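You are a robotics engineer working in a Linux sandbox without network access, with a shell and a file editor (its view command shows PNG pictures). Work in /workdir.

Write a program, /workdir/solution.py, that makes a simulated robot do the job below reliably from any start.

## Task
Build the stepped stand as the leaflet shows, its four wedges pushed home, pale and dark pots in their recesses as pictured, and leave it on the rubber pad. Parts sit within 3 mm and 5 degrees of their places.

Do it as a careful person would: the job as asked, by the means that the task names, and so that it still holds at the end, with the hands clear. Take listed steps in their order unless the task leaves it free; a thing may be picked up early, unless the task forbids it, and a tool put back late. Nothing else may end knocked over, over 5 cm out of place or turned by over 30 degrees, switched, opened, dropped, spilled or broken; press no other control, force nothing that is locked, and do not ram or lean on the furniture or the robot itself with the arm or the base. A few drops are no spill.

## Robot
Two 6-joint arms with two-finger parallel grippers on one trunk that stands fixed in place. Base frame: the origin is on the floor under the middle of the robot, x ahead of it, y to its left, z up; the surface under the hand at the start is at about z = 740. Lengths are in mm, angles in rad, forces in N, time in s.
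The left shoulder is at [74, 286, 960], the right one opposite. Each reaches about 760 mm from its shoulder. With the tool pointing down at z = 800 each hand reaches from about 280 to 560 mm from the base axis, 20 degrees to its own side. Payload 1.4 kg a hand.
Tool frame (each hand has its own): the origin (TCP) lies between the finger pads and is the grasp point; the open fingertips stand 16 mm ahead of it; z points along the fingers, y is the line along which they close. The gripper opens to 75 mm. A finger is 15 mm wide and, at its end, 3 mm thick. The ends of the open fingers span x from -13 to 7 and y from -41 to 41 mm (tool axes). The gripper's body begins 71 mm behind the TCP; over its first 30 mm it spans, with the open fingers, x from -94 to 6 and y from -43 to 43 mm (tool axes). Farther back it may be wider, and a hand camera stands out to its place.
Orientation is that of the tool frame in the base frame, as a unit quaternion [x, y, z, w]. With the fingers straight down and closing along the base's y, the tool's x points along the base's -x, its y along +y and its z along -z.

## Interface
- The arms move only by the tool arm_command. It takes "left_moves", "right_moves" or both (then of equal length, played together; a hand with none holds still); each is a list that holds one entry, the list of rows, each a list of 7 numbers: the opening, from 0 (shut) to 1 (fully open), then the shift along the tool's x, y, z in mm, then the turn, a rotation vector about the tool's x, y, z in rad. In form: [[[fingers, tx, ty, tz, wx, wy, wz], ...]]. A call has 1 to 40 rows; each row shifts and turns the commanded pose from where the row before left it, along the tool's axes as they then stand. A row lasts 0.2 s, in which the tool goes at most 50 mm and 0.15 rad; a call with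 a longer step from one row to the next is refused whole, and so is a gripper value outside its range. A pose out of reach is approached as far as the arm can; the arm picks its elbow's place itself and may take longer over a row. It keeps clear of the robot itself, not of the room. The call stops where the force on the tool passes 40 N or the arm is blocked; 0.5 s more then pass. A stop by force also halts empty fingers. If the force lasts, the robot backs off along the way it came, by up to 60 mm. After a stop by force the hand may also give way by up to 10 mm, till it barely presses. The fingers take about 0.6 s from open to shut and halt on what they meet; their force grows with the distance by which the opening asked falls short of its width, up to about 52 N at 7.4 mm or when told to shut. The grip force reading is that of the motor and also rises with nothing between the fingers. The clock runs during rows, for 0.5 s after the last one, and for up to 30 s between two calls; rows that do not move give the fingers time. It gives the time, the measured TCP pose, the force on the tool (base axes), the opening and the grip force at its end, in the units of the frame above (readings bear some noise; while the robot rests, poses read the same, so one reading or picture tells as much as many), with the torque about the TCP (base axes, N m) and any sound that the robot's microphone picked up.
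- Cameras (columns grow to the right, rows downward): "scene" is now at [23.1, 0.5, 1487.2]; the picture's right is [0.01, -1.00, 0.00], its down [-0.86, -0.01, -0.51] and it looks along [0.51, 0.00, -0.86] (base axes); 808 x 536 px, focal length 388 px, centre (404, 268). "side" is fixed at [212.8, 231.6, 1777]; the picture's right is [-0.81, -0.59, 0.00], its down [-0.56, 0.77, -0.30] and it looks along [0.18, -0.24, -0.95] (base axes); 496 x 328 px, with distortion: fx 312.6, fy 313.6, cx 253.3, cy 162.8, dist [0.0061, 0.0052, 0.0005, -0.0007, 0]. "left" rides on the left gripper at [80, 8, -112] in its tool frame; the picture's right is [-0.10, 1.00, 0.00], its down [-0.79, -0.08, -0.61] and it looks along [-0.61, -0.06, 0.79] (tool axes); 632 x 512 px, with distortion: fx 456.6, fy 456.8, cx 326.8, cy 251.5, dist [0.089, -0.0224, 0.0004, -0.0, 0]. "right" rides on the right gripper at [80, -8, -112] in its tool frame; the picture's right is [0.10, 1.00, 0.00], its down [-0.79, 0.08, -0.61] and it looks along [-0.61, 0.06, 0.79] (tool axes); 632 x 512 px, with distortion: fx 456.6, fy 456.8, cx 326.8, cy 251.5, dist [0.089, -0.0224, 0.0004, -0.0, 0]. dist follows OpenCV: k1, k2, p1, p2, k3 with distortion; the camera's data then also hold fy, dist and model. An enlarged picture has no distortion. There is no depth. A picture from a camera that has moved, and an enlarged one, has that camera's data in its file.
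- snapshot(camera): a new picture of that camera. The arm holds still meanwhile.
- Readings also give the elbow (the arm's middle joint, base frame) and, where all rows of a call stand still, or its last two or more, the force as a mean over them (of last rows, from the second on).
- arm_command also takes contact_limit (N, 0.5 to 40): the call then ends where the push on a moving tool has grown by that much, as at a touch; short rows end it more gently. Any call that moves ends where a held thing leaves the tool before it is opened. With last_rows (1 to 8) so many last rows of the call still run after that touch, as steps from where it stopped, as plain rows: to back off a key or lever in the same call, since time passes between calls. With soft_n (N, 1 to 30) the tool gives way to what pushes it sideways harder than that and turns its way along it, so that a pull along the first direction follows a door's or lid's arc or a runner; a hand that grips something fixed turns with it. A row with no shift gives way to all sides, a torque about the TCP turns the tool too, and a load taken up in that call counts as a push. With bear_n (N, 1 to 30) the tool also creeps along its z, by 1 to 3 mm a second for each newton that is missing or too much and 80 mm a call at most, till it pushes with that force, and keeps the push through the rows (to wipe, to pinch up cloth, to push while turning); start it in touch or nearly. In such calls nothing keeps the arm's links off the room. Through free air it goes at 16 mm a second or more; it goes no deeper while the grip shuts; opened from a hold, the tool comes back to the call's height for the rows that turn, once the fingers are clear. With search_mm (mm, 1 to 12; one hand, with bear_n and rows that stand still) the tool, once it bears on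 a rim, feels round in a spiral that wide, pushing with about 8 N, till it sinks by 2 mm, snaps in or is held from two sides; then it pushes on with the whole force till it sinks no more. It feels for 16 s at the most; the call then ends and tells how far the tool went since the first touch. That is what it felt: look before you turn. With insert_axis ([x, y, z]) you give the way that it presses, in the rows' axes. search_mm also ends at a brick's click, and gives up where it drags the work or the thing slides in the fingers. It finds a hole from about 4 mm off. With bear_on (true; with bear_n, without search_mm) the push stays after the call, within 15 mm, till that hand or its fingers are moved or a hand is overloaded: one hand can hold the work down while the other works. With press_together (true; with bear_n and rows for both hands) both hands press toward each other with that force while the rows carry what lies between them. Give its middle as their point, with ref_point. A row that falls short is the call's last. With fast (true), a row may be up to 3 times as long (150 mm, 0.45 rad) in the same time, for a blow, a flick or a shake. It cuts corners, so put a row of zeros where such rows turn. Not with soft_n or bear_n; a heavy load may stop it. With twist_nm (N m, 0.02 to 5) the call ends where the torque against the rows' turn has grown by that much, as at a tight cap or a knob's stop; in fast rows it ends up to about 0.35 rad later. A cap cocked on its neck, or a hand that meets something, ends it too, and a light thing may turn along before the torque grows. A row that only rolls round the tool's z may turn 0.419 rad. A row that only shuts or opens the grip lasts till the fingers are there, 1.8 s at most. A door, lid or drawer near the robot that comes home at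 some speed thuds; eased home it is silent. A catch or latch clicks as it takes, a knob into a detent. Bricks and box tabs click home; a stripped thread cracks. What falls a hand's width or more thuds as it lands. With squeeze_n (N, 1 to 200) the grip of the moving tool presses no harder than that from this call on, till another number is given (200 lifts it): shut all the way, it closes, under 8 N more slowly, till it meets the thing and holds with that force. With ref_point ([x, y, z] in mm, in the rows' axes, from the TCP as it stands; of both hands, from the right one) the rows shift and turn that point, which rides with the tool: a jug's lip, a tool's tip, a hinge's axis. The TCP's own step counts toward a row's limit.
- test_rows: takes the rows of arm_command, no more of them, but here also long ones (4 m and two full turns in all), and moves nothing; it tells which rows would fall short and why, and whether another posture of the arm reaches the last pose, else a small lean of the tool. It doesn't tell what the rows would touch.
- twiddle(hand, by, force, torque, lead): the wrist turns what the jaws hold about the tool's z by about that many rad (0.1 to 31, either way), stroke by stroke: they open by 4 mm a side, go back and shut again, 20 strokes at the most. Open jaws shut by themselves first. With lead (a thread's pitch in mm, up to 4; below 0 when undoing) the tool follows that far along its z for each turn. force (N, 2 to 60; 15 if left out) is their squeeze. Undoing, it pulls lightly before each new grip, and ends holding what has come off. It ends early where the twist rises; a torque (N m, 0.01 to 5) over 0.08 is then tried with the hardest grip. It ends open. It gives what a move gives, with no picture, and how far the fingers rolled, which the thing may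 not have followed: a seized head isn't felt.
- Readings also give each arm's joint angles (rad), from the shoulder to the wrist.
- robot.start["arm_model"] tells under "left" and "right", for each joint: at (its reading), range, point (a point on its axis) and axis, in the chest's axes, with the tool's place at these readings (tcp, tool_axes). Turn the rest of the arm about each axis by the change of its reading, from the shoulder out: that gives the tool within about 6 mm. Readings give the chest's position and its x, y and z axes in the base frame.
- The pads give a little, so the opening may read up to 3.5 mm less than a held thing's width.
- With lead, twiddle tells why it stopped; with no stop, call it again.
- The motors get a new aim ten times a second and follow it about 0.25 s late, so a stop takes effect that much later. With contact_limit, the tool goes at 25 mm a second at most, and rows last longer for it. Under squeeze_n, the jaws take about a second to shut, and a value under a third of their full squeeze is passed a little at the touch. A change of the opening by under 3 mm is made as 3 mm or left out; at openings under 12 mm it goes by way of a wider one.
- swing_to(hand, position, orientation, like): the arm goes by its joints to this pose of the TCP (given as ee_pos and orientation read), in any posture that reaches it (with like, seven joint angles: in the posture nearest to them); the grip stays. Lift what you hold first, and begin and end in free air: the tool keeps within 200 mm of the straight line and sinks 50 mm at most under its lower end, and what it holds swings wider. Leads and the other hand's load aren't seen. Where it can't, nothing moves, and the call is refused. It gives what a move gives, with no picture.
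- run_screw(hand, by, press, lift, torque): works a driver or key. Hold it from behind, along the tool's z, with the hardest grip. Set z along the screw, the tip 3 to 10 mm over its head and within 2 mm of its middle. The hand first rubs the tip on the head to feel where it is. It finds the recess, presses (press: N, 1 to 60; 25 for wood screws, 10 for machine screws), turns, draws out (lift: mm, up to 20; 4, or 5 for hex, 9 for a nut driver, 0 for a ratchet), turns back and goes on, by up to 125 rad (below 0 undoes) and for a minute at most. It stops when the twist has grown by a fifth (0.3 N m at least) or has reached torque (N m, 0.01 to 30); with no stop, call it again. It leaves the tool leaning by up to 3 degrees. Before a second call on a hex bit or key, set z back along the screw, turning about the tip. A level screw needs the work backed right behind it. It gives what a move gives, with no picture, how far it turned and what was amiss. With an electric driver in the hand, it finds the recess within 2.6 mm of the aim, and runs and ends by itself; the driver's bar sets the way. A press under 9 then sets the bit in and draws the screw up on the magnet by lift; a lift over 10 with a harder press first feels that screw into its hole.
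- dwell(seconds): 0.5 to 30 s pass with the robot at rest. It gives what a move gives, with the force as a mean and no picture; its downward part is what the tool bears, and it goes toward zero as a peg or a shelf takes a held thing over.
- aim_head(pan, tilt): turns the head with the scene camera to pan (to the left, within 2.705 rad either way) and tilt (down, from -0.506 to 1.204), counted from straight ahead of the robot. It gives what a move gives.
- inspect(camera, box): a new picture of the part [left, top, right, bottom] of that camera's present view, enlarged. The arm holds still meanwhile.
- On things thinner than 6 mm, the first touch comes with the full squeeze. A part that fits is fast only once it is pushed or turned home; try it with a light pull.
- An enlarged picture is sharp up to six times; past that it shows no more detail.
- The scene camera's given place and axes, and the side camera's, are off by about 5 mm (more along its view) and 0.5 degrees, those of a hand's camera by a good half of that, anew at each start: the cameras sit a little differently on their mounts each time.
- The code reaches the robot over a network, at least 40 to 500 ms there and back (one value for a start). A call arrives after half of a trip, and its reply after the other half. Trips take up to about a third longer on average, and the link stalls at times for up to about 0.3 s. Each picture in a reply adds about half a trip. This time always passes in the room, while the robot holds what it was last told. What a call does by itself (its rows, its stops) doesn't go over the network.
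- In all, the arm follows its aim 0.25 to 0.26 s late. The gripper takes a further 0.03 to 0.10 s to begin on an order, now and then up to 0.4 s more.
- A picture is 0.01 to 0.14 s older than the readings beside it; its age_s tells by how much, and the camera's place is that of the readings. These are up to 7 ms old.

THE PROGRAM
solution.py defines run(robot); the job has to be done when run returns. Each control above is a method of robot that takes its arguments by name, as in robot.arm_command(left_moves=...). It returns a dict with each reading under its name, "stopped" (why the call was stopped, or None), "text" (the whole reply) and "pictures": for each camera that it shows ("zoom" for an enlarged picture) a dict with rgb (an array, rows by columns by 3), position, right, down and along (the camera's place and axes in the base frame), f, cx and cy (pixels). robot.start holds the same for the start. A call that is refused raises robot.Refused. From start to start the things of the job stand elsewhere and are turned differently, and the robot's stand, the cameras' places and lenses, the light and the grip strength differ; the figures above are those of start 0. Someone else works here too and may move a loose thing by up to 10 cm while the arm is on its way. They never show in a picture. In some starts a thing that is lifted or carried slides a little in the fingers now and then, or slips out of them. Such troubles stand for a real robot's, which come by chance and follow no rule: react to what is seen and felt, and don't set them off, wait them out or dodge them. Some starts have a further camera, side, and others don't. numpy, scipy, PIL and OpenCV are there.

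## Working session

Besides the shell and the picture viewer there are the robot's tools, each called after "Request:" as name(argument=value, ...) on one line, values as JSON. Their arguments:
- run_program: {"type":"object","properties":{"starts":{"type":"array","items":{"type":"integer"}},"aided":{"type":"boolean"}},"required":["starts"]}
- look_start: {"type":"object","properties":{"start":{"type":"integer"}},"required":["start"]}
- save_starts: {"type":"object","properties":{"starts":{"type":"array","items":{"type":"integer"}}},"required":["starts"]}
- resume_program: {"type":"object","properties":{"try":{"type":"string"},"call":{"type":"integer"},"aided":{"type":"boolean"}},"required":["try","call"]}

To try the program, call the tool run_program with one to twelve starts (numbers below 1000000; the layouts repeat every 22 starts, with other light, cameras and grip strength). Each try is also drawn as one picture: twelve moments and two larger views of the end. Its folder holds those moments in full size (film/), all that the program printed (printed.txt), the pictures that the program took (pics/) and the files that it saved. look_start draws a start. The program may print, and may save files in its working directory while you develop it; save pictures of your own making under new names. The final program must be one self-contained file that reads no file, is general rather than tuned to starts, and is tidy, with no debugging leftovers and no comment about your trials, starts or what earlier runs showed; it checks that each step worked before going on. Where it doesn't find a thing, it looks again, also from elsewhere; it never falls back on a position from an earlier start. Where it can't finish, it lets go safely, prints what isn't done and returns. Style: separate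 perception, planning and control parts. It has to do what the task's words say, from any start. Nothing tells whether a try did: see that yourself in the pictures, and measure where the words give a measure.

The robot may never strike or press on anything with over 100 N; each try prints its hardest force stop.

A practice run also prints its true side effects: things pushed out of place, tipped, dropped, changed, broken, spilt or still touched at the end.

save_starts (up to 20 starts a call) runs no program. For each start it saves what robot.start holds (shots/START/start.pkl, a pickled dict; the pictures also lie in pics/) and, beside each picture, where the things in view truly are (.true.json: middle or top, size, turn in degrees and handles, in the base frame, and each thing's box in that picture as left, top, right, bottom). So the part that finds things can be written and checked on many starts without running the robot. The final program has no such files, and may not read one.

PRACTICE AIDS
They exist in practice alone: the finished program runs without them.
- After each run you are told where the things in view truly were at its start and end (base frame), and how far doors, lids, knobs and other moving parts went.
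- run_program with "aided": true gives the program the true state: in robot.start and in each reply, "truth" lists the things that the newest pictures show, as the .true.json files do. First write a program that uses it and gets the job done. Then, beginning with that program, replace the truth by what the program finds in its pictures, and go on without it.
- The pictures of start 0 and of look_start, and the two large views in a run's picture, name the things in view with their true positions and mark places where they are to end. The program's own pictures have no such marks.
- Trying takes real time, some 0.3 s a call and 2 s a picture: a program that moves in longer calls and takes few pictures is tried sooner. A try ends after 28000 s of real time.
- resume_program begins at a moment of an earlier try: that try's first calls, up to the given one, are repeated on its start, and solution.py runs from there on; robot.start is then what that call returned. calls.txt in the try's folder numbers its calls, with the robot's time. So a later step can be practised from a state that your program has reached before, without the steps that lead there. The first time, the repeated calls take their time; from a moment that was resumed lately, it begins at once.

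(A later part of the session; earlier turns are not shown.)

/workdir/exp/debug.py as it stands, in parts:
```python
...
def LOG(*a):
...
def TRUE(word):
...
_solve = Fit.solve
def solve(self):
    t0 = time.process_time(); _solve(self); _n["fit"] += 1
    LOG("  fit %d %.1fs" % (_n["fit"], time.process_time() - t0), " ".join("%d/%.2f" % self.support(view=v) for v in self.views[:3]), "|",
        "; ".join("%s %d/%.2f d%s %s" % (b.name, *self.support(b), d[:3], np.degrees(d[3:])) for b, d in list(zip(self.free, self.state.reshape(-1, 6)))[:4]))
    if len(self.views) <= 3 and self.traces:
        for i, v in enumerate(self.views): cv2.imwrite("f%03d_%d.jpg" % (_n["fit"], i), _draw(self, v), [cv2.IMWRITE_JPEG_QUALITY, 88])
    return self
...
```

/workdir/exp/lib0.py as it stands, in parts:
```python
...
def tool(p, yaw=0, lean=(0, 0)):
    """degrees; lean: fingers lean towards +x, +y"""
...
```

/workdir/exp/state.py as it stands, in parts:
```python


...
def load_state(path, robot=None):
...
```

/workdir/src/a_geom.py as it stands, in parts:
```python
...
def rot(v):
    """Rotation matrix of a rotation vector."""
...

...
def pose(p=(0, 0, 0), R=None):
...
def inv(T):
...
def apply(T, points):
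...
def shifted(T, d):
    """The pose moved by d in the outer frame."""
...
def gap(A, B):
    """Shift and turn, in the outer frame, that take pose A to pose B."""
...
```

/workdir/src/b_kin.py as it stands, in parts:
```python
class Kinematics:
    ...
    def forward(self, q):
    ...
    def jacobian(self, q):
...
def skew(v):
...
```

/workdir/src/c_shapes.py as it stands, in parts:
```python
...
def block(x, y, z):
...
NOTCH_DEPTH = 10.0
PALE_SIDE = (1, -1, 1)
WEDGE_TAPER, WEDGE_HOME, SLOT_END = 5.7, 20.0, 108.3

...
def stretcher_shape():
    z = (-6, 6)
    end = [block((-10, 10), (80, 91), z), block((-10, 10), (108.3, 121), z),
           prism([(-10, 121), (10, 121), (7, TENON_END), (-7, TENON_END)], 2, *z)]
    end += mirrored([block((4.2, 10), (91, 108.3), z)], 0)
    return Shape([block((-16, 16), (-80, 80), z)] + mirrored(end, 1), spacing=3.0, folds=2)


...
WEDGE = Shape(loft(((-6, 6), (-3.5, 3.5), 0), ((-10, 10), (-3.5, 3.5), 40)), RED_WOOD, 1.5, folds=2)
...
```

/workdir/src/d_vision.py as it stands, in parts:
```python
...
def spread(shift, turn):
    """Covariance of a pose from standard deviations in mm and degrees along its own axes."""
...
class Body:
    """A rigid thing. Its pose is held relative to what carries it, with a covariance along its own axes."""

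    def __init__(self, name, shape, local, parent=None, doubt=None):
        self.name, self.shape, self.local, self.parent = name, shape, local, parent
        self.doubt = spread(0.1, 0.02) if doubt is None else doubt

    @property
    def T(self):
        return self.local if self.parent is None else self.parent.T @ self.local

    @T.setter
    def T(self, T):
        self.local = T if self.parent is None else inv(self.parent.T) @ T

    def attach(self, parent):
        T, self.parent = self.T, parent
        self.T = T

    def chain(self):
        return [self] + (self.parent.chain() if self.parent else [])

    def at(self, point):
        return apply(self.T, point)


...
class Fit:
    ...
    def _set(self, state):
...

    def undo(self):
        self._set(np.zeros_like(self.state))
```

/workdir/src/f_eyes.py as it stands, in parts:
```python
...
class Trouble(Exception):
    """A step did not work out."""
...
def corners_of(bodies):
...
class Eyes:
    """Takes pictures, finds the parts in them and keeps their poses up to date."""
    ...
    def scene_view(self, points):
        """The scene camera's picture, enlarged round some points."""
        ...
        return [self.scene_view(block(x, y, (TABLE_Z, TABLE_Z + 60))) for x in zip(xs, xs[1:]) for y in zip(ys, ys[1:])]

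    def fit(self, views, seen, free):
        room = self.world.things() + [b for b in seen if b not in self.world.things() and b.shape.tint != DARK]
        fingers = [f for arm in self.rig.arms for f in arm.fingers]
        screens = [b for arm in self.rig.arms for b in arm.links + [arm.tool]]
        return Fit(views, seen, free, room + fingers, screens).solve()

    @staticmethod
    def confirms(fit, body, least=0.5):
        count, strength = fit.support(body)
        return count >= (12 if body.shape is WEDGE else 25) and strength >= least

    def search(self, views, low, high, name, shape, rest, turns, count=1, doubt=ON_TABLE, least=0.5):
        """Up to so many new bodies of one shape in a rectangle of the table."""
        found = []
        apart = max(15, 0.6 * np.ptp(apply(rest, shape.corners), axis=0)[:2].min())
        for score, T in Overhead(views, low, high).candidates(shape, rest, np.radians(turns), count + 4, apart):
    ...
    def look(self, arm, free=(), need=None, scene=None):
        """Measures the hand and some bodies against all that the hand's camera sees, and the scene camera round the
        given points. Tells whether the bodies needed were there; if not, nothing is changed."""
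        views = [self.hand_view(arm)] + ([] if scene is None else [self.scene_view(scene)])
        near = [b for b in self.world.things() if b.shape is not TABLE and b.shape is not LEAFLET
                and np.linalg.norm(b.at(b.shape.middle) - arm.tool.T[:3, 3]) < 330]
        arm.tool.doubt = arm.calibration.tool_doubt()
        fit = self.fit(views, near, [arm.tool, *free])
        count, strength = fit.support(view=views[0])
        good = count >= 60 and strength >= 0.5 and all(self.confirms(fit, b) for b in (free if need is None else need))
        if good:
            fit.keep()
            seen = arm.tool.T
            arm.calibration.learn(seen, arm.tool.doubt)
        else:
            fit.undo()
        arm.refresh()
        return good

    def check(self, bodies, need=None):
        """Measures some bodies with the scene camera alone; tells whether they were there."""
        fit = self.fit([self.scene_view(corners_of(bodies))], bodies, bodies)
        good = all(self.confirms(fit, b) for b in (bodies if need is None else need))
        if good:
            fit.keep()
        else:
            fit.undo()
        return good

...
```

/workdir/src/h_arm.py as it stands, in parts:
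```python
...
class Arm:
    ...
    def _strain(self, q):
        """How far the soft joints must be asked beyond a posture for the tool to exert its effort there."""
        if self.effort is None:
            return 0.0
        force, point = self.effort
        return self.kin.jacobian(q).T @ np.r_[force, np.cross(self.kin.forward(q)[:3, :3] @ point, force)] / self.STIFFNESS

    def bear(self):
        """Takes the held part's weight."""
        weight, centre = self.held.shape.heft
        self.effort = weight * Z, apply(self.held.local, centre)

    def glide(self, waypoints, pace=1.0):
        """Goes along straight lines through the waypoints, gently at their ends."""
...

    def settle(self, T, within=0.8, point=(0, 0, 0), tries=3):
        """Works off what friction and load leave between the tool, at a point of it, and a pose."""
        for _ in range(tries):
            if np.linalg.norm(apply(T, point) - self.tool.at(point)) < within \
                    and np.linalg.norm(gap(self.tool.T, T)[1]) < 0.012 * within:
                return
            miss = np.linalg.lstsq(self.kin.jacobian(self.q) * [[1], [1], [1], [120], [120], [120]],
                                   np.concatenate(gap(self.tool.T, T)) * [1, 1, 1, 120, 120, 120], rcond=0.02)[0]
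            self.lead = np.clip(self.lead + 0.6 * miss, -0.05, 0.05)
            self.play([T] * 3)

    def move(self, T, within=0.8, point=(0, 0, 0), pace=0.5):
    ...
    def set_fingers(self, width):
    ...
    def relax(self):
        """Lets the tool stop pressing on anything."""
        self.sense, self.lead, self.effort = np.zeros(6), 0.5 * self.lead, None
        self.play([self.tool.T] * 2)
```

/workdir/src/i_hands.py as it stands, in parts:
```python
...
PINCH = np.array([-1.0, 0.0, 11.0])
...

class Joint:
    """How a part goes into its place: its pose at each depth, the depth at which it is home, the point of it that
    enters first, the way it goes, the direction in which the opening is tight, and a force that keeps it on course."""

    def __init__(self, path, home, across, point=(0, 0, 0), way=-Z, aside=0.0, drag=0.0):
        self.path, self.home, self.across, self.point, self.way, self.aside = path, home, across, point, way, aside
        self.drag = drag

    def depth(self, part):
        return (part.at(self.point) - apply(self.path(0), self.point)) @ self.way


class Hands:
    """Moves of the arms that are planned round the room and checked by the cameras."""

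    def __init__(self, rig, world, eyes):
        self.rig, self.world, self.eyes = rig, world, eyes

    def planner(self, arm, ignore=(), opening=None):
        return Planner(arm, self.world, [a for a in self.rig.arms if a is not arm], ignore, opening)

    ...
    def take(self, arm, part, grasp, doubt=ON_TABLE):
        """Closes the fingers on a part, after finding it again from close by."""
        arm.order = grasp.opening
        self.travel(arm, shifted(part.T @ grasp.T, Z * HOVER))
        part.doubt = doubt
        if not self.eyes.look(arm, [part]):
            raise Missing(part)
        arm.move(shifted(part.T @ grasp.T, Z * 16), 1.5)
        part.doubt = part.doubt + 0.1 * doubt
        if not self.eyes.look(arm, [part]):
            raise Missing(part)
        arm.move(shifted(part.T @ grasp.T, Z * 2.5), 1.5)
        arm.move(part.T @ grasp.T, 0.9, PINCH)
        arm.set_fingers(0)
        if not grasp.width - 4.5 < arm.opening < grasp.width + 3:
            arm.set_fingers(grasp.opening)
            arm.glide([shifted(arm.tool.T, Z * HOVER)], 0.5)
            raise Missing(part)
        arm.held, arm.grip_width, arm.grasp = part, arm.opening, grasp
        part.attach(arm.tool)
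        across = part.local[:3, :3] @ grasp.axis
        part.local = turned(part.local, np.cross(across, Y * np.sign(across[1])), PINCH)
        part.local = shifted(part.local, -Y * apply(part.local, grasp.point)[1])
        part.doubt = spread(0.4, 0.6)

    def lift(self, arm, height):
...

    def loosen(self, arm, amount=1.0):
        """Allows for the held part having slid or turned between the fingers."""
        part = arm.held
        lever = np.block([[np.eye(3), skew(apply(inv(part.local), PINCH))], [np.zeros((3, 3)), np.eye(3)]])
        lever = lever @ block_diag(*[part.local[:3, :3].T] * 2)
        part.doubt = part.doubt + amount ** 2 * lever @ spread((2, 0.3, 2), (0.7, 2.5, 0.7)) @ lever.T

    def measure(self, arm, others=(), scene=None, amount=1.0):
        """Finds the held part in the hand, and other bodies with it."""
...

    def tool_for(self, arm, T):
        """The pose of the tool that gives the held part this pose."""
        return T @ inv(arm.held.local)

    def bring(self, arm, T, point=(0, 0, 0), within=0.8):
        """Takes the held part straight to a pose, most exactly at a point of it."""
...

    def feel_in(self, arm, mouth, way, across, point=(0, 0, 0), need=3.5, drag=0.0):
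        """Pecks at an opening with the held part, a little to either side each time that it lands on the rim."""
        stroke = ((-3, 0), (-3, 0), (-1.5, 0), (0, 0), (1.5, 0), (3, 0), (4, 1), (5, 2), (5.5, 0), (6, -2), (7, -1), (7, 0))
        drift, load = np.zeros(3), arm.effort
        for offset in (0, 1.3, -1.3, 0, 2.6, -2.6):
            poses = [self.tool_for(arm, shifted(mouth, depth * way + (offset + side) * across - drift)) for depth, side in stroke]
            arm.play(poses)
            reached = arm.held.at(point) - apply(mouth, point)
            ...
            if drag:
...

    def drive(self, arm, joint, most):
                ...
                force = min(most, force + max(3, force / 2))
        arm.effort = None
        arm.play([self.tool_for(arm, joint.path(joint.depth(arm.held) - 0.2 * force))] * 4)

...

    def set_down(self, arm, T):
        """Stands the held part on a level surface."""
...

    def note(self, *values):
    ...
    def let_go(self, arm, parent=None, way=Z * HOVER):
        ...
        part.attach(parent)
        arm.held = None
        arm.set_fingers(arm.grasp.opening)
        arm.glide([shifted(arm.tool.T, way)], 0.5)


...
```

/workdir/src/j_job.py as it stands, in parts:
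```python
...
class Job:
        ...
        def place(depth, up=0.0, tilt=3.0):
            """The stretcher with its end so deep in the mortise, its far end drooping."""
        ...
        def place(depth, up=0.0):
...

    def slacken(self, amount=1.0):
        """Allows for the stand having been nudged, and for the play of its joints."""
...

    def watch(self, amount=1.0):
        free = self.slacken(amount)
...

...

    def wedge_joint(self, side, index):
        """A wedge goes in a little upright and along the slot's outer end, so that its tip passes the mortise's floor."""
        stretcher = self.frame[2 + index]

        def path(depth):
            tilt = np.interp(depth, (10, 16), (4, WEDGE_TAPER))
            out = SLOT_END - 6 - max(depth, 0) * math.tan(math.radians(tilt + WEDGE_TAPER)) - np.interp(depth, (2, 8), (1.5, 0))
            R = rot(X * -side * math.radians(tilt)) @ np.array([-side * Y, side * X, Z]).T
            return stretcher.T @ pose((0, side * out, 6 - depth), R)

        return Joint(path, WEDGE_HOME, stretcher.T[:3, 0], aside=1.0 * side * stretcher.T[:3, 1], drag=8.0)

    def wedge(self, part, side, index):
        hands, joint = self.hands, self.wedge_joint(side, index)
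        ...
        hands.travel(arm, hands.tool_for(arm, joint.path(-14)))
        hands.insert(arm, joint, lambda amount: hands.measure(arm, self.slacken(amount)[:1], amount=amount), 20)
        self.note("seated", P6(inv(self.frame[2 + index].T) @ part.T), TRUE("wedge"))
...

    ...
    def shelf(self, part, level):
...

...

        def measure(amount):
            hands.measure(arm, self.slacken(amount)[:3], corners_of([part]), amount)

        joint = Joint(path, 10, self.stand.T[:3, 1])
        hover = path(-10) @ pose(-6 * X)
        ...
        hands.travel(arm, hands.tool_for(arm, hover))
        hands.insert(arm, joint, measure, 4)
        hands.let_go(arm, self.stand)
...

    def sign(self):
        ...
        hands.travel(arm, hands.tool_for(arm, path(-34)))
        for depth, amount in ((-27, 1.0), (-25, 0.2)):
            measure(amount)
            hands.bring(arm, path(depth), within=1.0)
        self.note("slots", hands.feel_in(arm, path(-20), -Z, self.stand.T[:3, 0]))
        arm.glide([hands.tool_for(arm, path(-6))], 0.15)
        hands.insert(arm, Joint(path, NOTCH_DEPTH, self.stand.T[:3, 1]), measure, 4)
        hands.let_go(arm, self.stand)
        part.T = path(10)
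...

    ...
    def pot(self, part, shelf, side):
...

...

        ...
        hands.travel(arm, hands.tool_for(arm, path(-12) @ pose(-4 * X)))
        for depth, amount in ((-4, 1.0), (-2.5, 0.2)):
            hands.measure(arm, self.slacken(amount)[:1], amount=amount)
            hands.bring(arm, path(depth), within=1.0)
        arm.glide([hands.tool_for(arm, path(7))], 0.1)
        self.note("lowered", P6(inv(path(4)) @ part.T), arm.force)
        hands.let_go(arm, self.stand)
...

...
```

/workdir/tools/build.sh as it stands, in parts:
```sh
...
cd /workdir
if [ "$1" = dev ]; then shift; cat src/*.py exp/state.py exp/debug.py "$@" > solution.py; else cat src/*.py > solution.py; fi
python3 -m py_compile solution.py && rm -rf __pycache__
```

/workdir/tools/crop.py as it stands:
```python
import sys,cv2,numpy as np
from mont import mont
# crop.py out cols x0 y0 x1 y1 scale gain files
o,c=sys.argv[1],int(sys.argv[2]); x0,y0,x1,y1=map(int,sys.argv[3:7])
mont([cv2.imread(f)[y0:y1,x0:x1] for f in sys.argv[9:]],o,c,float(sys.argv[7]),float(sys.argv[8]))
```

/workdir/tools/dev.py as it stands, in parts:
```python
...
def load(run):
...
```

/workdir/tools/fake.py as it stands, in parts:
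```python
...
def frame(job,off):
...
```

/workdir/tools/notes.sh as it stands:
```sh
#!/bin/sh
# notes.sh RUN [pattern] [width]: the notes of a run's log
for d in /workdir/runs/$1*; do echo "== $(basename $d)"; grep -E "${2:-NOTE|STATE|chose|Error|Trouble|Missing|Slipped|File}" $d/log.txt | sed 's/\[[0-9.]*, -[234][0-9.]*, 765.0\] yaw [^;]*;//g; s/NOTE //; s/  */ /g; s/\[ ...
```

```bash
cd /workdir && tools/notes.sh 032 "NOTE|chose|fit" 170 | head -34; cd runs/032_start6; python3 ../../tools/crop.py /tmp/m.png 5 230 40 410 260 1.5 1.3 f006_0.jpg f007_0.jpg f008_0.jpg f010_0.jpg f012_0.jpg
```

```text
== 032_start6
[198 0s] fit 1 0.0s 0/0.00 130/0.83 | wedge holder 130/0.83 d[-0.3 -0.8 0. ] [-0. -0. 0.1]
[199 0s] fit 2 0.1s 331/0.82 | wedge 83/0.85 d[-0.3 -0.1 -0. ] [-0.7 -0.2 -1.1]; wedge 83/0.83 d[-0.3 0.1 -0. ] [-0.3 -0.2 -1.5]; wedge 84/0.79 d[-0.4 -0.1 -0. ] [-0.8 0.
[199 0s] chose (array([0., 0., 30.]), 'lean 38', 'merit -0.8') 0.1s
[201 309s] fit 3 0.3s 643/0.78 | hand 0/0.00 d[1.1 1.5 1.2] [-0.1 0.3 0.2]; wedge 90/0.92 d[-0.1 1.3 -0. ] [2. 0. 1.6]
[203 311s] fit 4 0.2s 574/0.76 | hand 0/0.00 d[0.4 0. 0.5] [0.1 0.1 -0. ]; wedge 45/0.85 d[-0.1 -0.3 -0. ] [0.1 0.2 -0.1]
[211 321s] fit 5 0.3s 579/0.77 | hand 44/0.85 d[0.6 -0.1 0.8] [0. 0.2 0.1]; wedge 44/0.85 d[-0. -0.4 0.8] [-0.3 -0.1 0. ]
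[213 329s] fit 6 0.2s 396/0.79 | hand 44/0.87 d[-0.3 -0.6 -0.5] [0.1 -0.1 -0. ]; wedge 44/0.87 d[1.7 0.3 -1. ] [-0. 0.9 0.3]; stand 345/0.77 d[-0.8 0.2 -0. ] [-0. -0. 0.]
[215 331s] fit 7 0.3s 366/0.78 | hand 41/0.83 d[0.2 0.1 -0.1] [-0. 0.1 0. ]; wedge 41/0.83 d[-0.3 -0. 0. ] [-0.1 0.1 -0. ]; stand 314/0.75 d[-0.1 0. 0. ] [0. 0. -0.]
[217 336s] peck 0 [0.7 1.6 0.2] [-2.2 -1.7 5.5]
[218 337s] drag 0.50 [0.5 1.2 -0.5] [-0.9 -1.4 10.5]
[219 339s] drag 1.00 [0.5 0.6 -1. ] [-1.1 -1.7 13.8]
[220 342s] peck 1.30 [-0.4 1.3 0.2] [-1.5 -2.5 6.4]
[221 343s] drag 0.50 [-1. 0.7 -0.7] [-1.3 -1.9 9. ]
[222 345s] drag 1.00 [-0.9 0. -1.3] [-1.8 -0.9 13.9]
[223 348s] peck -1.30 [-0.6 0.3 0.1] [-1.4 -1.9 5.4]
[224 349s] drag 0.50 [-1. -0.2 -0.5] [-1.1 -0.9 9.8]
[225 351s] drag 1.00 [-1.5 -0.9 -1.4] [-1.5 -1.9 13.9]
[226 354s] peck 0 [0.5 0.1 0. ] [-3.5 -2.1 7.1]
[227 355s] drag 0.50 [0.3 -0. -0.3] [-0.7 -2.3 9.4]
[228 357s] drag 1.00 [-0.4 -1.1 -1.4] [-1.5 -2.4 14.5]
[229 360s] peck 2.60 [3.3 0. -0.3] [-2.8 -2. 8.2]
[230 361s] drag 0.50 [3.1 -0.2 -0.5] [-0.5 -0.9 8.8]
[231 363s] drag 1.00 [2. -0.2 -1.5] [-0.6 -2. 14.6]
[232 366s] peck -2.60 [-2.7 -0.3 -0. ] [-2.6 -2.1 7.6]
[233 367s] drag 0.50 [-3.2 -0.5 -0.7] [-0.9 -0.6 9.7]
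[234 369s] drag 1.00 [-3.6 -0.9 -1.4] [-1.2 -2.2 14. ]
[236 370s] fit 8 0.3s 355/0.76 | hand 41/0.79 d[-0.2 0.4 -0.4] [0.1 0.1 -0. ]; wedge 41/0.79 d[-0.4 -0. 0.1] [-0.3 0.1 -0.1]; stand 304/0.74 d[0.1 0.2 -0. ] [0. 0. 0.5]
[240 375s] fit 9 0.3s 355/0.77 | hand 38/0.81 d[0.5 -0.4 -0.5] [0.1 0. 0.1]; wedge 38/0.81 d[-0.3 -0.3 0.4] [-0.3 -0.6 0. ]; stand 306/0.75 d[-0.1 0. -0. ] [0. -0. 0.]
[243 381s] peck 0 [-2.4 2.1 0.5] [-3.2 -3. 8.5]
[244 382s] drag 0.50 [-2.3 1.3 -0.1] [-2. -1.8 11.7]
[245 384s] drag 1.00 [-2.7 1.1 -0.5] [-1.6 -2.9 14.2]
[246 387s] peck 1.30 [2.7 1.1 0.5] [-3.9 -2.2 8.1]
[247 388s] drag 0.50 [2.3 0.5 -0.2] [-2. -1.7 10.3]
```

View /tmp/m.png

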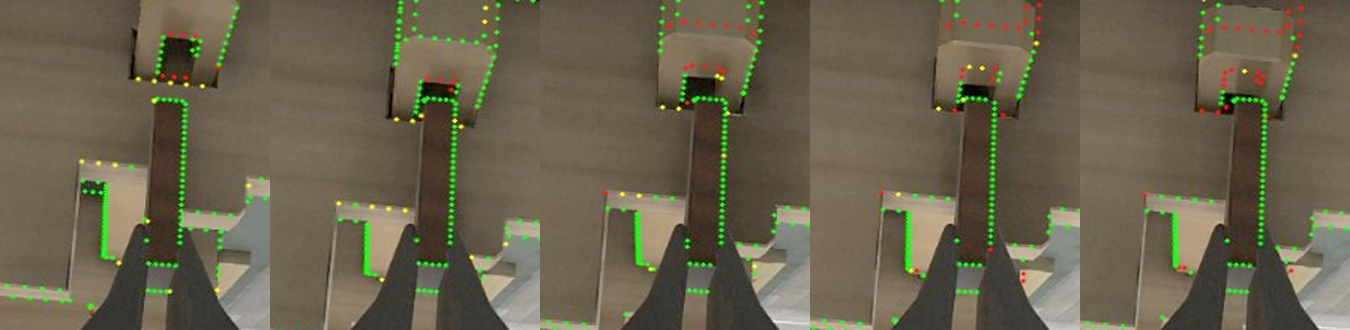

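```bash
cd /workdir/tools && python3 - <<'E'
from dev import *
job=load_state(glob.glob('../runs/030_start6/state_36*.pkl')[0])
S=job.frame[2].T
for name,pts in (('a',dict(end0=(129,172),end1=(117,262),slot_near=(277,215),slot_far=(265,247),board_near=(429,204),wedge_out=(281,217),wedge_in=(414,235))),('b',dict(end0=(884-632,116),end1=(750-632,166),slot_near=(961-632,218),slot_far=(879-632,245),board_near=(1104-632,287),wedge_in=(1040-632,287)))):
    pic,T,C=pickle.load(open('../runs/030_start6/%s.pkl'%name,'rb'))
    for k,px in pts.items():
        d=C[:3,:3]@np.array([(px[0]+.5-pic['cx'])/pic['f'],(px[1]+.5-pic['cy'])/pic['f'],1]); o=apply(inv(S),C[:3,3]); d=S[:3,:3].T@d
        print(name,k,o+d*(6-o[2])/d[2])
E
```

```text
a end0 [  -8.36 -122.74    6.  ]
a end1 [   5.24 -122.89    6.  ]
a slot_near [  -5.27 -106.89    6.  ]
a slot_far [  -0.28 -107.45    6.  ]
a board_near [-10.   -91.63   6.  ]
a wedge_out [  -5.06 -106.44    6.  ]
a wedge_in [ -5.23 -92.22   6.  ]
b end0 [  -7.35 -122.09    6.  ]
b end1 [   6.97 -122.59    6.  ]
b slot_near [  -4.35 -106.29    6.  ]
b slot_far [   4.69 -106.64    6.  ]
b board_near [ -9.49 -89.6    6.  ]
b wedge_in [ -4.25 -92.77   6.  ]
```

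```bash
cd /workdir && python3 - <<'E'
s=open('src/c_shapes.py').read()
s=s.replace("5.7, 20.0, 108.3","5.7, 18.5, 107.7").replace("(108.3, 121)","(SLOT_END, 121)").replace("(91, 108.3)","(91, SLOT_END)")
open('src/c_shapes.py','w').write(s)

s=open('src/d_vision.py').read()
s=s.replace('''    """A rigid thing. Its pose is held relative to what carries it, with a covariance along its own axes."""
''','''    """A rigid thing. Its pose is held relative to what carries it. Two covariances along its own axes tell how well
    that pose is known (doubt) and how far it goes off if the thing is disturbed (surprise)."""

    surprise = np.zeros((6, 6))
''')
s=s.replace('''    def undo(self):
        self._set(np.zeros_like(self.state))
''','''    def undo(self):
        self.found = self.state
        self._set(np.zeros_like(self.state))

    def redo(self):
        self._set(self.found)
''')
open('src/d_vision.py','w').write(s)

s=open('src/f_eyes.py').read()
s=s.replace('''    @staticmethod
    def confirms(''','''    def wary_fit(self, views, seen, free):
        """A fit that takes the bodies to be undisturbed, unless one that doesn't explains the pictures clearly better."""
        doubts, fits = [b.doubt for b in free], []
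        for share in (0.005, 1.0):
            for body, doubt in zip(free, doubts):
                body.doubt = doubt + share * body.surprise
            fits.append(self.fit(views, seen, free))
            fits[-1].undo()
        for body, doubt in zip(free, doubts):
            body.doubt = doubt
        calm, wide = (np.array([strength * (count >= 10) for count, strength in map(fit.support, [None, *free])]) for fit in fits)
        best = fits[int((wide - calm).max() > 0.12 and (wide - calm).sum() > 0.1)]
        best.redo()
        return best

    @staticmethod
    def confirms(''')
s=s.replace("fit = self.fit(views, near, [arm.tool, *free])","fit = self.wary_fit(views, near, [arm.tool, *free])")
s=s.replace("fit = self.fit([self.scene_view(corners_of(bodies))], bodies, bodies)","fit = self.wary_fit([self.scene_view(corners_of(bodies))], bodies, bodies)")
open('src/f_eyes.py','w').write(s)

s=open('src/h_arm.py').read()
s=s.replace("    effort = None\n","    effort = load = None\n")
s=s.replace('''        """How far the soft joints must be asked beyond a posture for the tool to exert its effort there."""
        if self.effort is None:
            return 0.0
        force, point = self.effort
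        return self.kin.jacobian(q).T @ np.r_[force, np.cross(self.kin.forward(q)[:3, :3] @ point, force)] / self.STIFFNESS
''','''        """How far the soft joints must be asked beyond a posture to bear the load and to exert the effort there, each
        a force and the point of the tool at which it acts."""
        wrench = np.zeros(6)
        for force, point in filter(None, (self.load, self.effort)):
            wrench += np.r_[force, np.cross(self.kin.forward(q)[:3, :3] @ point, force)]
        return self.kin.jacobian(q).T @ wrench / self.STIFFNESS
''')
s=s.replace("self.effort = weight * Z, apply(self.held.local, centre)","self.load = weight * Z, apply(self.held.local, centre)")
s=s.replace('''            miss = np.linalg.lstsq(self.kin.jacobian(self.q) * [[1], [1], [1], [120], [120], [120]],
                                   np.concatenate(gap(self.tool.T, T)) * [1, 1, 1, 120, 120, 120], rcond=0.02)[0]
            self.lead = np.clip(self.lead + 0.6 * miss, -0.05, 0.05)
            self.play([T] * 3)
''','''            self.correct(T)
            self.play([T] * 3)
''')
s=s.replace('''    def settle(self''','''    def correct(self, T):
        """Learns from how the tool has missed the pose that it was sent to."""
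        weights = np.array([1, 1, 1, 120, 120, 120])
        miss = np.linalg.lstsq(self.kin.jacobian(self.q) * weights[:, None], np.concatenate(gap(self.tool.T, T)) * weights,
                               rcond=0.02)[0]
        self.lead = np.clip(self.lead + 0.6 * miss, -0.05, 0.05)

    def settle(self''')
s=s.replace("self.sense, self.lead, self.effort = np.zeros(6), 0.5 * self.lead, None","self.sense, self.lead, self.effort, self.load = np.zeros(6), 0.5 * self.lead, None, None")
open('src/h_arm.py','w').write(s)

s=open('src/i_hands.py').read()
a=s.index('class Joint'); b=s.index('class Hands')
s=s[:a]+'''class Joint:
    """How a part goes into its place."""

    def __init__(self, path, home, across, play, point=(0, 0, 0), way=-Z, light=3.0, firm=3.0, aside=0.0):
        self.path, self.home, self.way = path, home, way    # its pose at each depth, its last depth, its direction
        self.point, self.across, self.play = point, across, play    # what enters, and where and how tight that is
        self.light, self.firm, self.aside = light, firm, aside    # forces to enter, to go home, to keep on course

    def depth(self, part):
        return (part.at(self.point) - apply(self.path(0), self.point)) @ self.way

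    def miss(self, part):
        return part.at(self.point) - apply(self.path(self.depth(part)), self.point)


'''+s[b:]
s=s.replace('''        part.doubt = spread(0.4, 0.6)
''','''        lever = np.block([[np.eye(3), skew(apply(inv(part.local), PINCH))], [np.zeros((3, 3)), np.eye(3)]])
        lever = lever @ block_diag(*[part.local[:3, :3].T] * 2)
        part.surprise = lever @ spread((4, 0.5, 4), (1.2, 6, 1.2)) @ lever.T
        part.doubt = spread(0.4, 0.6) + 0.02 * part.surprise
''')
a=s.index('    def loosen('); b=s.index('    def tool_for(')
s=s[:a]+'''    def measure(self, arm, others=(), scene=None):
        """Finds the held part in the hand, and other bodies with it."""
        if not self.eyes.look(arm, [arm.held, *others], need=[], scene=scene):
            raise Trouble("the %s can't be made out in the hand" % arm.held.name)

'''+s[b:]
a=s.index('    def feel_in('); b=s.index('    def set_down(')
s=s[:a]+'''    def line_up(self, arm, joint, measure, offset):
        """Brings the held part to just before its opening, always the same way, so that the joints' friction repeats."""
        for again in range(6):
            poses = [self.tool_for(arm, shifted(joint.path(depth), offset)) for depth in (-5, -5, -5, -3.8, -2.6, -1.6, -1.3, -1.3)]
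            arm.play(poses)
            arm.correct(poses[-1])
            measure()
            miss, allowed = joint.miss(arm.held) - offset, 1 + 0.15 * again
            self.note("line", miss, joint.depth(arm.held))
            if abs(miss @ joint.across) < 0.55 * joint.play * allowed and np.linalg.norm(miss) < 1.1 * allowed:
                return

    def drive(self, arm, joint, offset):
        """Slides the held part into its joint, pressing the harder the less it advances."""
        force, point = 0.0, apply(arm.held.local, joint.point)
        for _ in range(30):
            before = joint.depth(arm.held)
            arm.effort = force * joint.way + (force > 0) * joint.aside, point
            steps = (1, 2, 3, 4, 4) if force else (1.2, 2.4, 3.6, 4.8, 6, 6)
            arm.play([self.tool_for(arm, shifted(joint.path(min(before + step, joint.home + 1)), offset)) for step in steps])
            depth = joint.depth(arm.held)
            self.note("drive", force, depth, joint.miss(arm.held), arm.force)
            if depth < before + 2:
                most = joint.firm if depth > 0.3 * joint.home else joint.light
                if force >= most:
                    break
                force = min(most, force + max(3, force / 2))
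        arm.effort = None
        arm.play([self.tool_for(arm, joint.path(joint.depth(arm.held) - 0.2 * force))] * 4)

    def insert(self, arm, joint, measure):
        """Lines the held part up by sight and pushes it home; where it lands on the rim, tries again a little aside."""
        measure()
        self.bring(arm, joint.path(-5), joint.point, 2.0)
        for side in (0, 0, 1, -1, 0, 2, -2):
            offset = 1.2 * side * joint.play * joint.across
            self.line_up(arm, joint, measure, offset)
            self.drive(arm, joint, offset)
            measure()
            self.note("driven", joint.depth(arm.held), TRUE(arm.held.name))
            if joint.depth(arm.held) > 0.5 * joint.home:
                return
            self.bring(arm, joint.path(-6), joint.point, 2.5)
        raise Trouble("the %s does not go into its place" % arm.held.name)

'''+s[b:]
s=s.replace("        arm.effort = None\n        arm.glide([self.tool_for(arm, shifted(T, -Z * 2))], 0.1)","        arm.load = None\n        arm.glide([self.tool_for(arm, shifted(T, -Z * 2))], 0.1)")
s=s.replace("        part.doubt = doubt\n        if not self.eyes.look","        part.doubt, part.surprise = doubt, 6 * doubt\n        if not self.eyes.look")
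s=s.replace("        arm.held = None\n        arm.set_fingers(arm.grasp.opening)","        arm.held, part.surprise = None, spread(2, 2)\n        arm.set_fingers(arm.grasp.opening)")
open('src/i_hands.py','w').write(s)

s=open('src/j_job.py').read()
s=s.replace("        arm.effort = None\n","        arm.load = None\n")
a=s.index('    def slacken('); b=s.index('    def watch(')
s=s[:a]+'''    def slacken(self, amount=0.3):
        """Allows for the stand having been nudged, and for the play of its joints."""
        plays = [spread((1, 1, 0.01), (0.01, 0.01, 0.5))] + [spread((0.3, 1, 0.1), (0.5, 0.02, 0.5))] * 2 \\
            + [spread((0.4, 1, 0.1), (0.02, 1, 0.3))] * 2
        for body, play in zip([self.stand, *self.frame], plays):
            body.doubt, body.surprise = amount ** 2 * play, 9 * play
        return [self.stand, *self.frame]

'''+s[b:]
a=s.index('    def wedge_joint('); b=s.index('    def wedge(self')
s=s[:a]+'''    def wedge_joint(self, side, index):
        """A wedge starts close to the board and goes on along the slot's outer end, clear of the mortise's floor."""
        stretcher = self.frame[2 + index]

        def path(depth):
            tilt = np.interp(depth, (10, 16), (4.7, WEDGE_TAPER))
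            out = SLOT_END - 6 - max(depth, 0) * math.tan(math.radians(tilt + WEDGE_TAPER)) - np.interp(depth, (3, 8), (2.2, 0))
            R = rot(X * -side * math.radians(tilt)) @ np.array([-side * Y, side * X, Z]).T
            return stretcher.T @ pose((0, side * out, 6 - depth), R)

        return Joint(path, WEDGE_HOME, stretcher.T[:3, 0], 0.7, light=9, firm=22, aside=1.5 * side * stretcher.T[:3, 1])

'''+s[b:]
s=s.replace("hands.insert(arm, joint, lambda amount: hands.measure(arm, self.slacken(amount)[:1], amount=amount), 20)",
 "hands.insert(arm, joint, lambda: hands.measure(arm, self.slacken(), apply(joint.path(0), 2 * WEDGE.corners)))")
s=s.replace('''        def measure(amount):
            hands.measure(arm, self.slacken(amount)[:3], corners_of([part]), amount)
''','''        def measure():
            hands.measure(arm, self.slacken()[:3], corners_of([part]))
''')
s=s.replace("Joint(path, 10, self.stand.T[:3, 1])","Joint(path, 10, self.stand.T[:3, 1], 0.8)").replace("hands.insert(arm, joint, measure, 4)","hands.insert(arm, joint, measure)")
s=s.replace('''        for depth, amount in ((-27, 1.0), (-25, 0.2)):
            measure(amount)
            hands.bring(arm, path(depth), within=1.0)
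        self.note("slots", hands.feel_in(arm, path(-20), -Z, self.stand.T[:3, 0]))
        arm.glide([hands.tool_for(arm, path(-6))], 0.15)
        hands.insert(arm, Joint(path, NOTCH_DEPTH, self.stand.T[:3, 1]), measure, 4)
''','''        hands.insert(arm, Joint(lambda depth: path(depth - 22), 16, self.stand.T[:3, 0], 1.5, light=0, firm=0), measure)
        hands.insert(arm, Joint(path, NOTCH_DEPTH, self.stand.T[:3, 1], 1.0), measure)
''')
s=s.replace('''        for depth, amount in ((-4, 1.0), (-2.5, 0.2)):
            hands.measure(arm, self.slacken(amount)[:1], amount=amount)
            hands.bring(arm, path(depth), within=1.0)
        arm.glide([hands.tool_for(arm, path(7))], 0.1)
''','''        hands.insert(arm, Joint(path, 4, self.stand.T[:3, 1], 1.6, light=1, firm=1), lambda: hands.measure(arm, self.slacken()[:1]))
''')
open('src/j_job.py','w').write(s)
s=open('exp/debug.py').read()
s=s.replace('''    if len(self.views) <= 3 and self.traces:''','''    if len(self.views) <= 3 and self.traces:''')
s+='''_wary = Eyes.wary_fit
def wary(self, *a):
    r = _wary(self, *a); LOG("  took", "calm" if r.number < _n["fit"] else "WIDE", r.number); return r
Eyes.wary_fit = wary
'''
s=s.replace('_solve(self); _n["fit"] += 1','_solve(self); _n["fit"] += 1; self.number = _n["fit"]')
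open('exp/debug.py','w').write(s)
E
tools/resume.sh 022_start6 196 'job.wedges(); job.shelves(); job.sign(); job.pots(); job.hands.park(job.right)'
```

```text
(no output)
```

Request:
resume_program(try="022_start6", call=196, aided=true)

```text
start 6: the program ran to its end; ended at 545 s after 146 calls; force stops 0; side effects: none; picture: runs/033_start6/film.png
truly, at the start (base frame, mm): rubber pad top [365.0, 0.0, 744.0], turned -90.0 degrees; stepped side board middle [349.0, -179.0, 847.0], turned 0.0 degrees; stepped side board middle [349.0, -231.0, 847.0], turned 0.0 degrees; tenoned stretcher middle [522.0, 248.0, 746.0], turned -87.0 degrees; tenoned stretcher middle [577.0, 299.0, 746.0], turned -91.0 degrees; wedge middle [520.0, -259.0, 765.0], turned 0.0 degrees; wedge middle [520.0, -293.0, 765.0], turned 0.0 degrees; wedge middle [520.0, -327.0, 765.0], turned 0.0 degrees; wedge middle [520.0, -361.0, 765.0], turned 0.0 degrees; step shelf middle [246.0, 261.0, 745.0], turned -91.0 degrees; pale little pot middle [549.0, -188.0, 768.0], turned -72.0 degrees; dark little pot middle [262.0, -300.0, 768.0], turned 67.0 degrees; step shelf middle [353.0, 260.0, 745.0], turned -91.0 degrees; dark little pot middle [613.0, -289.0, 768.0], turned 17.0 degrees; pale little pot middle [358.0, -325.0, 768.0], turned -67.0 degrees; step shelf middle [442.0, 291.0, 745.0], turned -96.0 degrees
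truly, at the end (base frame, mm): rubber pad top [365.0, 0.0, 744.0], turned -90.0 degrees; stepped side board middle [357.0, -100.0, 847.0], turned 0.0 degrees; stepped side board middle [354.0, 71.0, 847.0], turned 1.0 degrees; tenoned stretcher middle [415.0, -14.0, 772.0], turned -89.0 degrees; tenoned stretcher middle [291.0, -15.0, 773.0], turned -89.0 degrees; wedge middle [293.0, -115.0, 778.0], turned 91.0 degrees; wedge middle [290.0, 85.0, 779.0], turned -89.0 degrees; wedge middle [416.0, -13.0, 798.0], turned 1.0 degrees; wedge middle [520.0, -361.0, 765.0], turned 0.0 degrees; step shelf middle [246.0, 261.0, 745.0], turned -91.0 degrees; pale little pot middle [549.0, -188.0, 768.0], turned -72.0 degrees; dark little pot middle [262.0, -300.0, 768.0], turned 67.0 degrees; step shelf middle [353.0, 260.0, 745.0], turned -91.0 degrees; dark little pot middle [613.0, -289.0, 768.0], turned 17.0 degrees; pale little pot middle [358.0, -325.0, 768.0], turned -67.0 degrees; step shelf middle [442.0, 291.0, 745.0], turned -96.0 degrees
AttributeError: 'NoneType' object has no attribute 'opening'
```

```bash
cd /workdir && ls && wc -l src/*.py exp/*.py; ls tools
```

```text
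exp
pics
runs
shots
solution.py
src
start0
tools
    73 src/a_geom.py
   145 src/b_kin.py
   212 src/c_shapes.py
   269 src/d_vision.py
    61 src/e_find.py
   173 src/f_eyes.py
   123 src/g_plan.py
   163 src/h_arm.py
   200 src/i_hands.py
   381 src/j_job.py
    95 exp/debug.py
    22 exp/e1.py
    21 exp/e2.py
    30 exp/e3.py
    13 exp/e4.py
    18 exp/e5.py
    10 exp/e6.py
    17 exp/e7.py
    31 exp/e8.py
    46 exp/lib0.py
    13 exp/state.py
  2116 total
T4.npy
b1.py
b2.py
b3.py
b4.py
b5.py
build.sh
bundle.py
cam7.pkl
crop.py
dev.py
fake.py
k1.py
k2.py
layouts.pkl
m1.py
m2.py
m3.py
mont.py
notes.sh
rect.py
resume.sh
scene.py
scene7.py
t1.py
t2.py
t3.py
t4.py
t5.py
t6.py
t7.py
tour.pkl
u1.py
u2.py
u3.py
u4.py
u5.py
u6.py
u7.py
v1.py
v2.py
w1.py
w2.py
```

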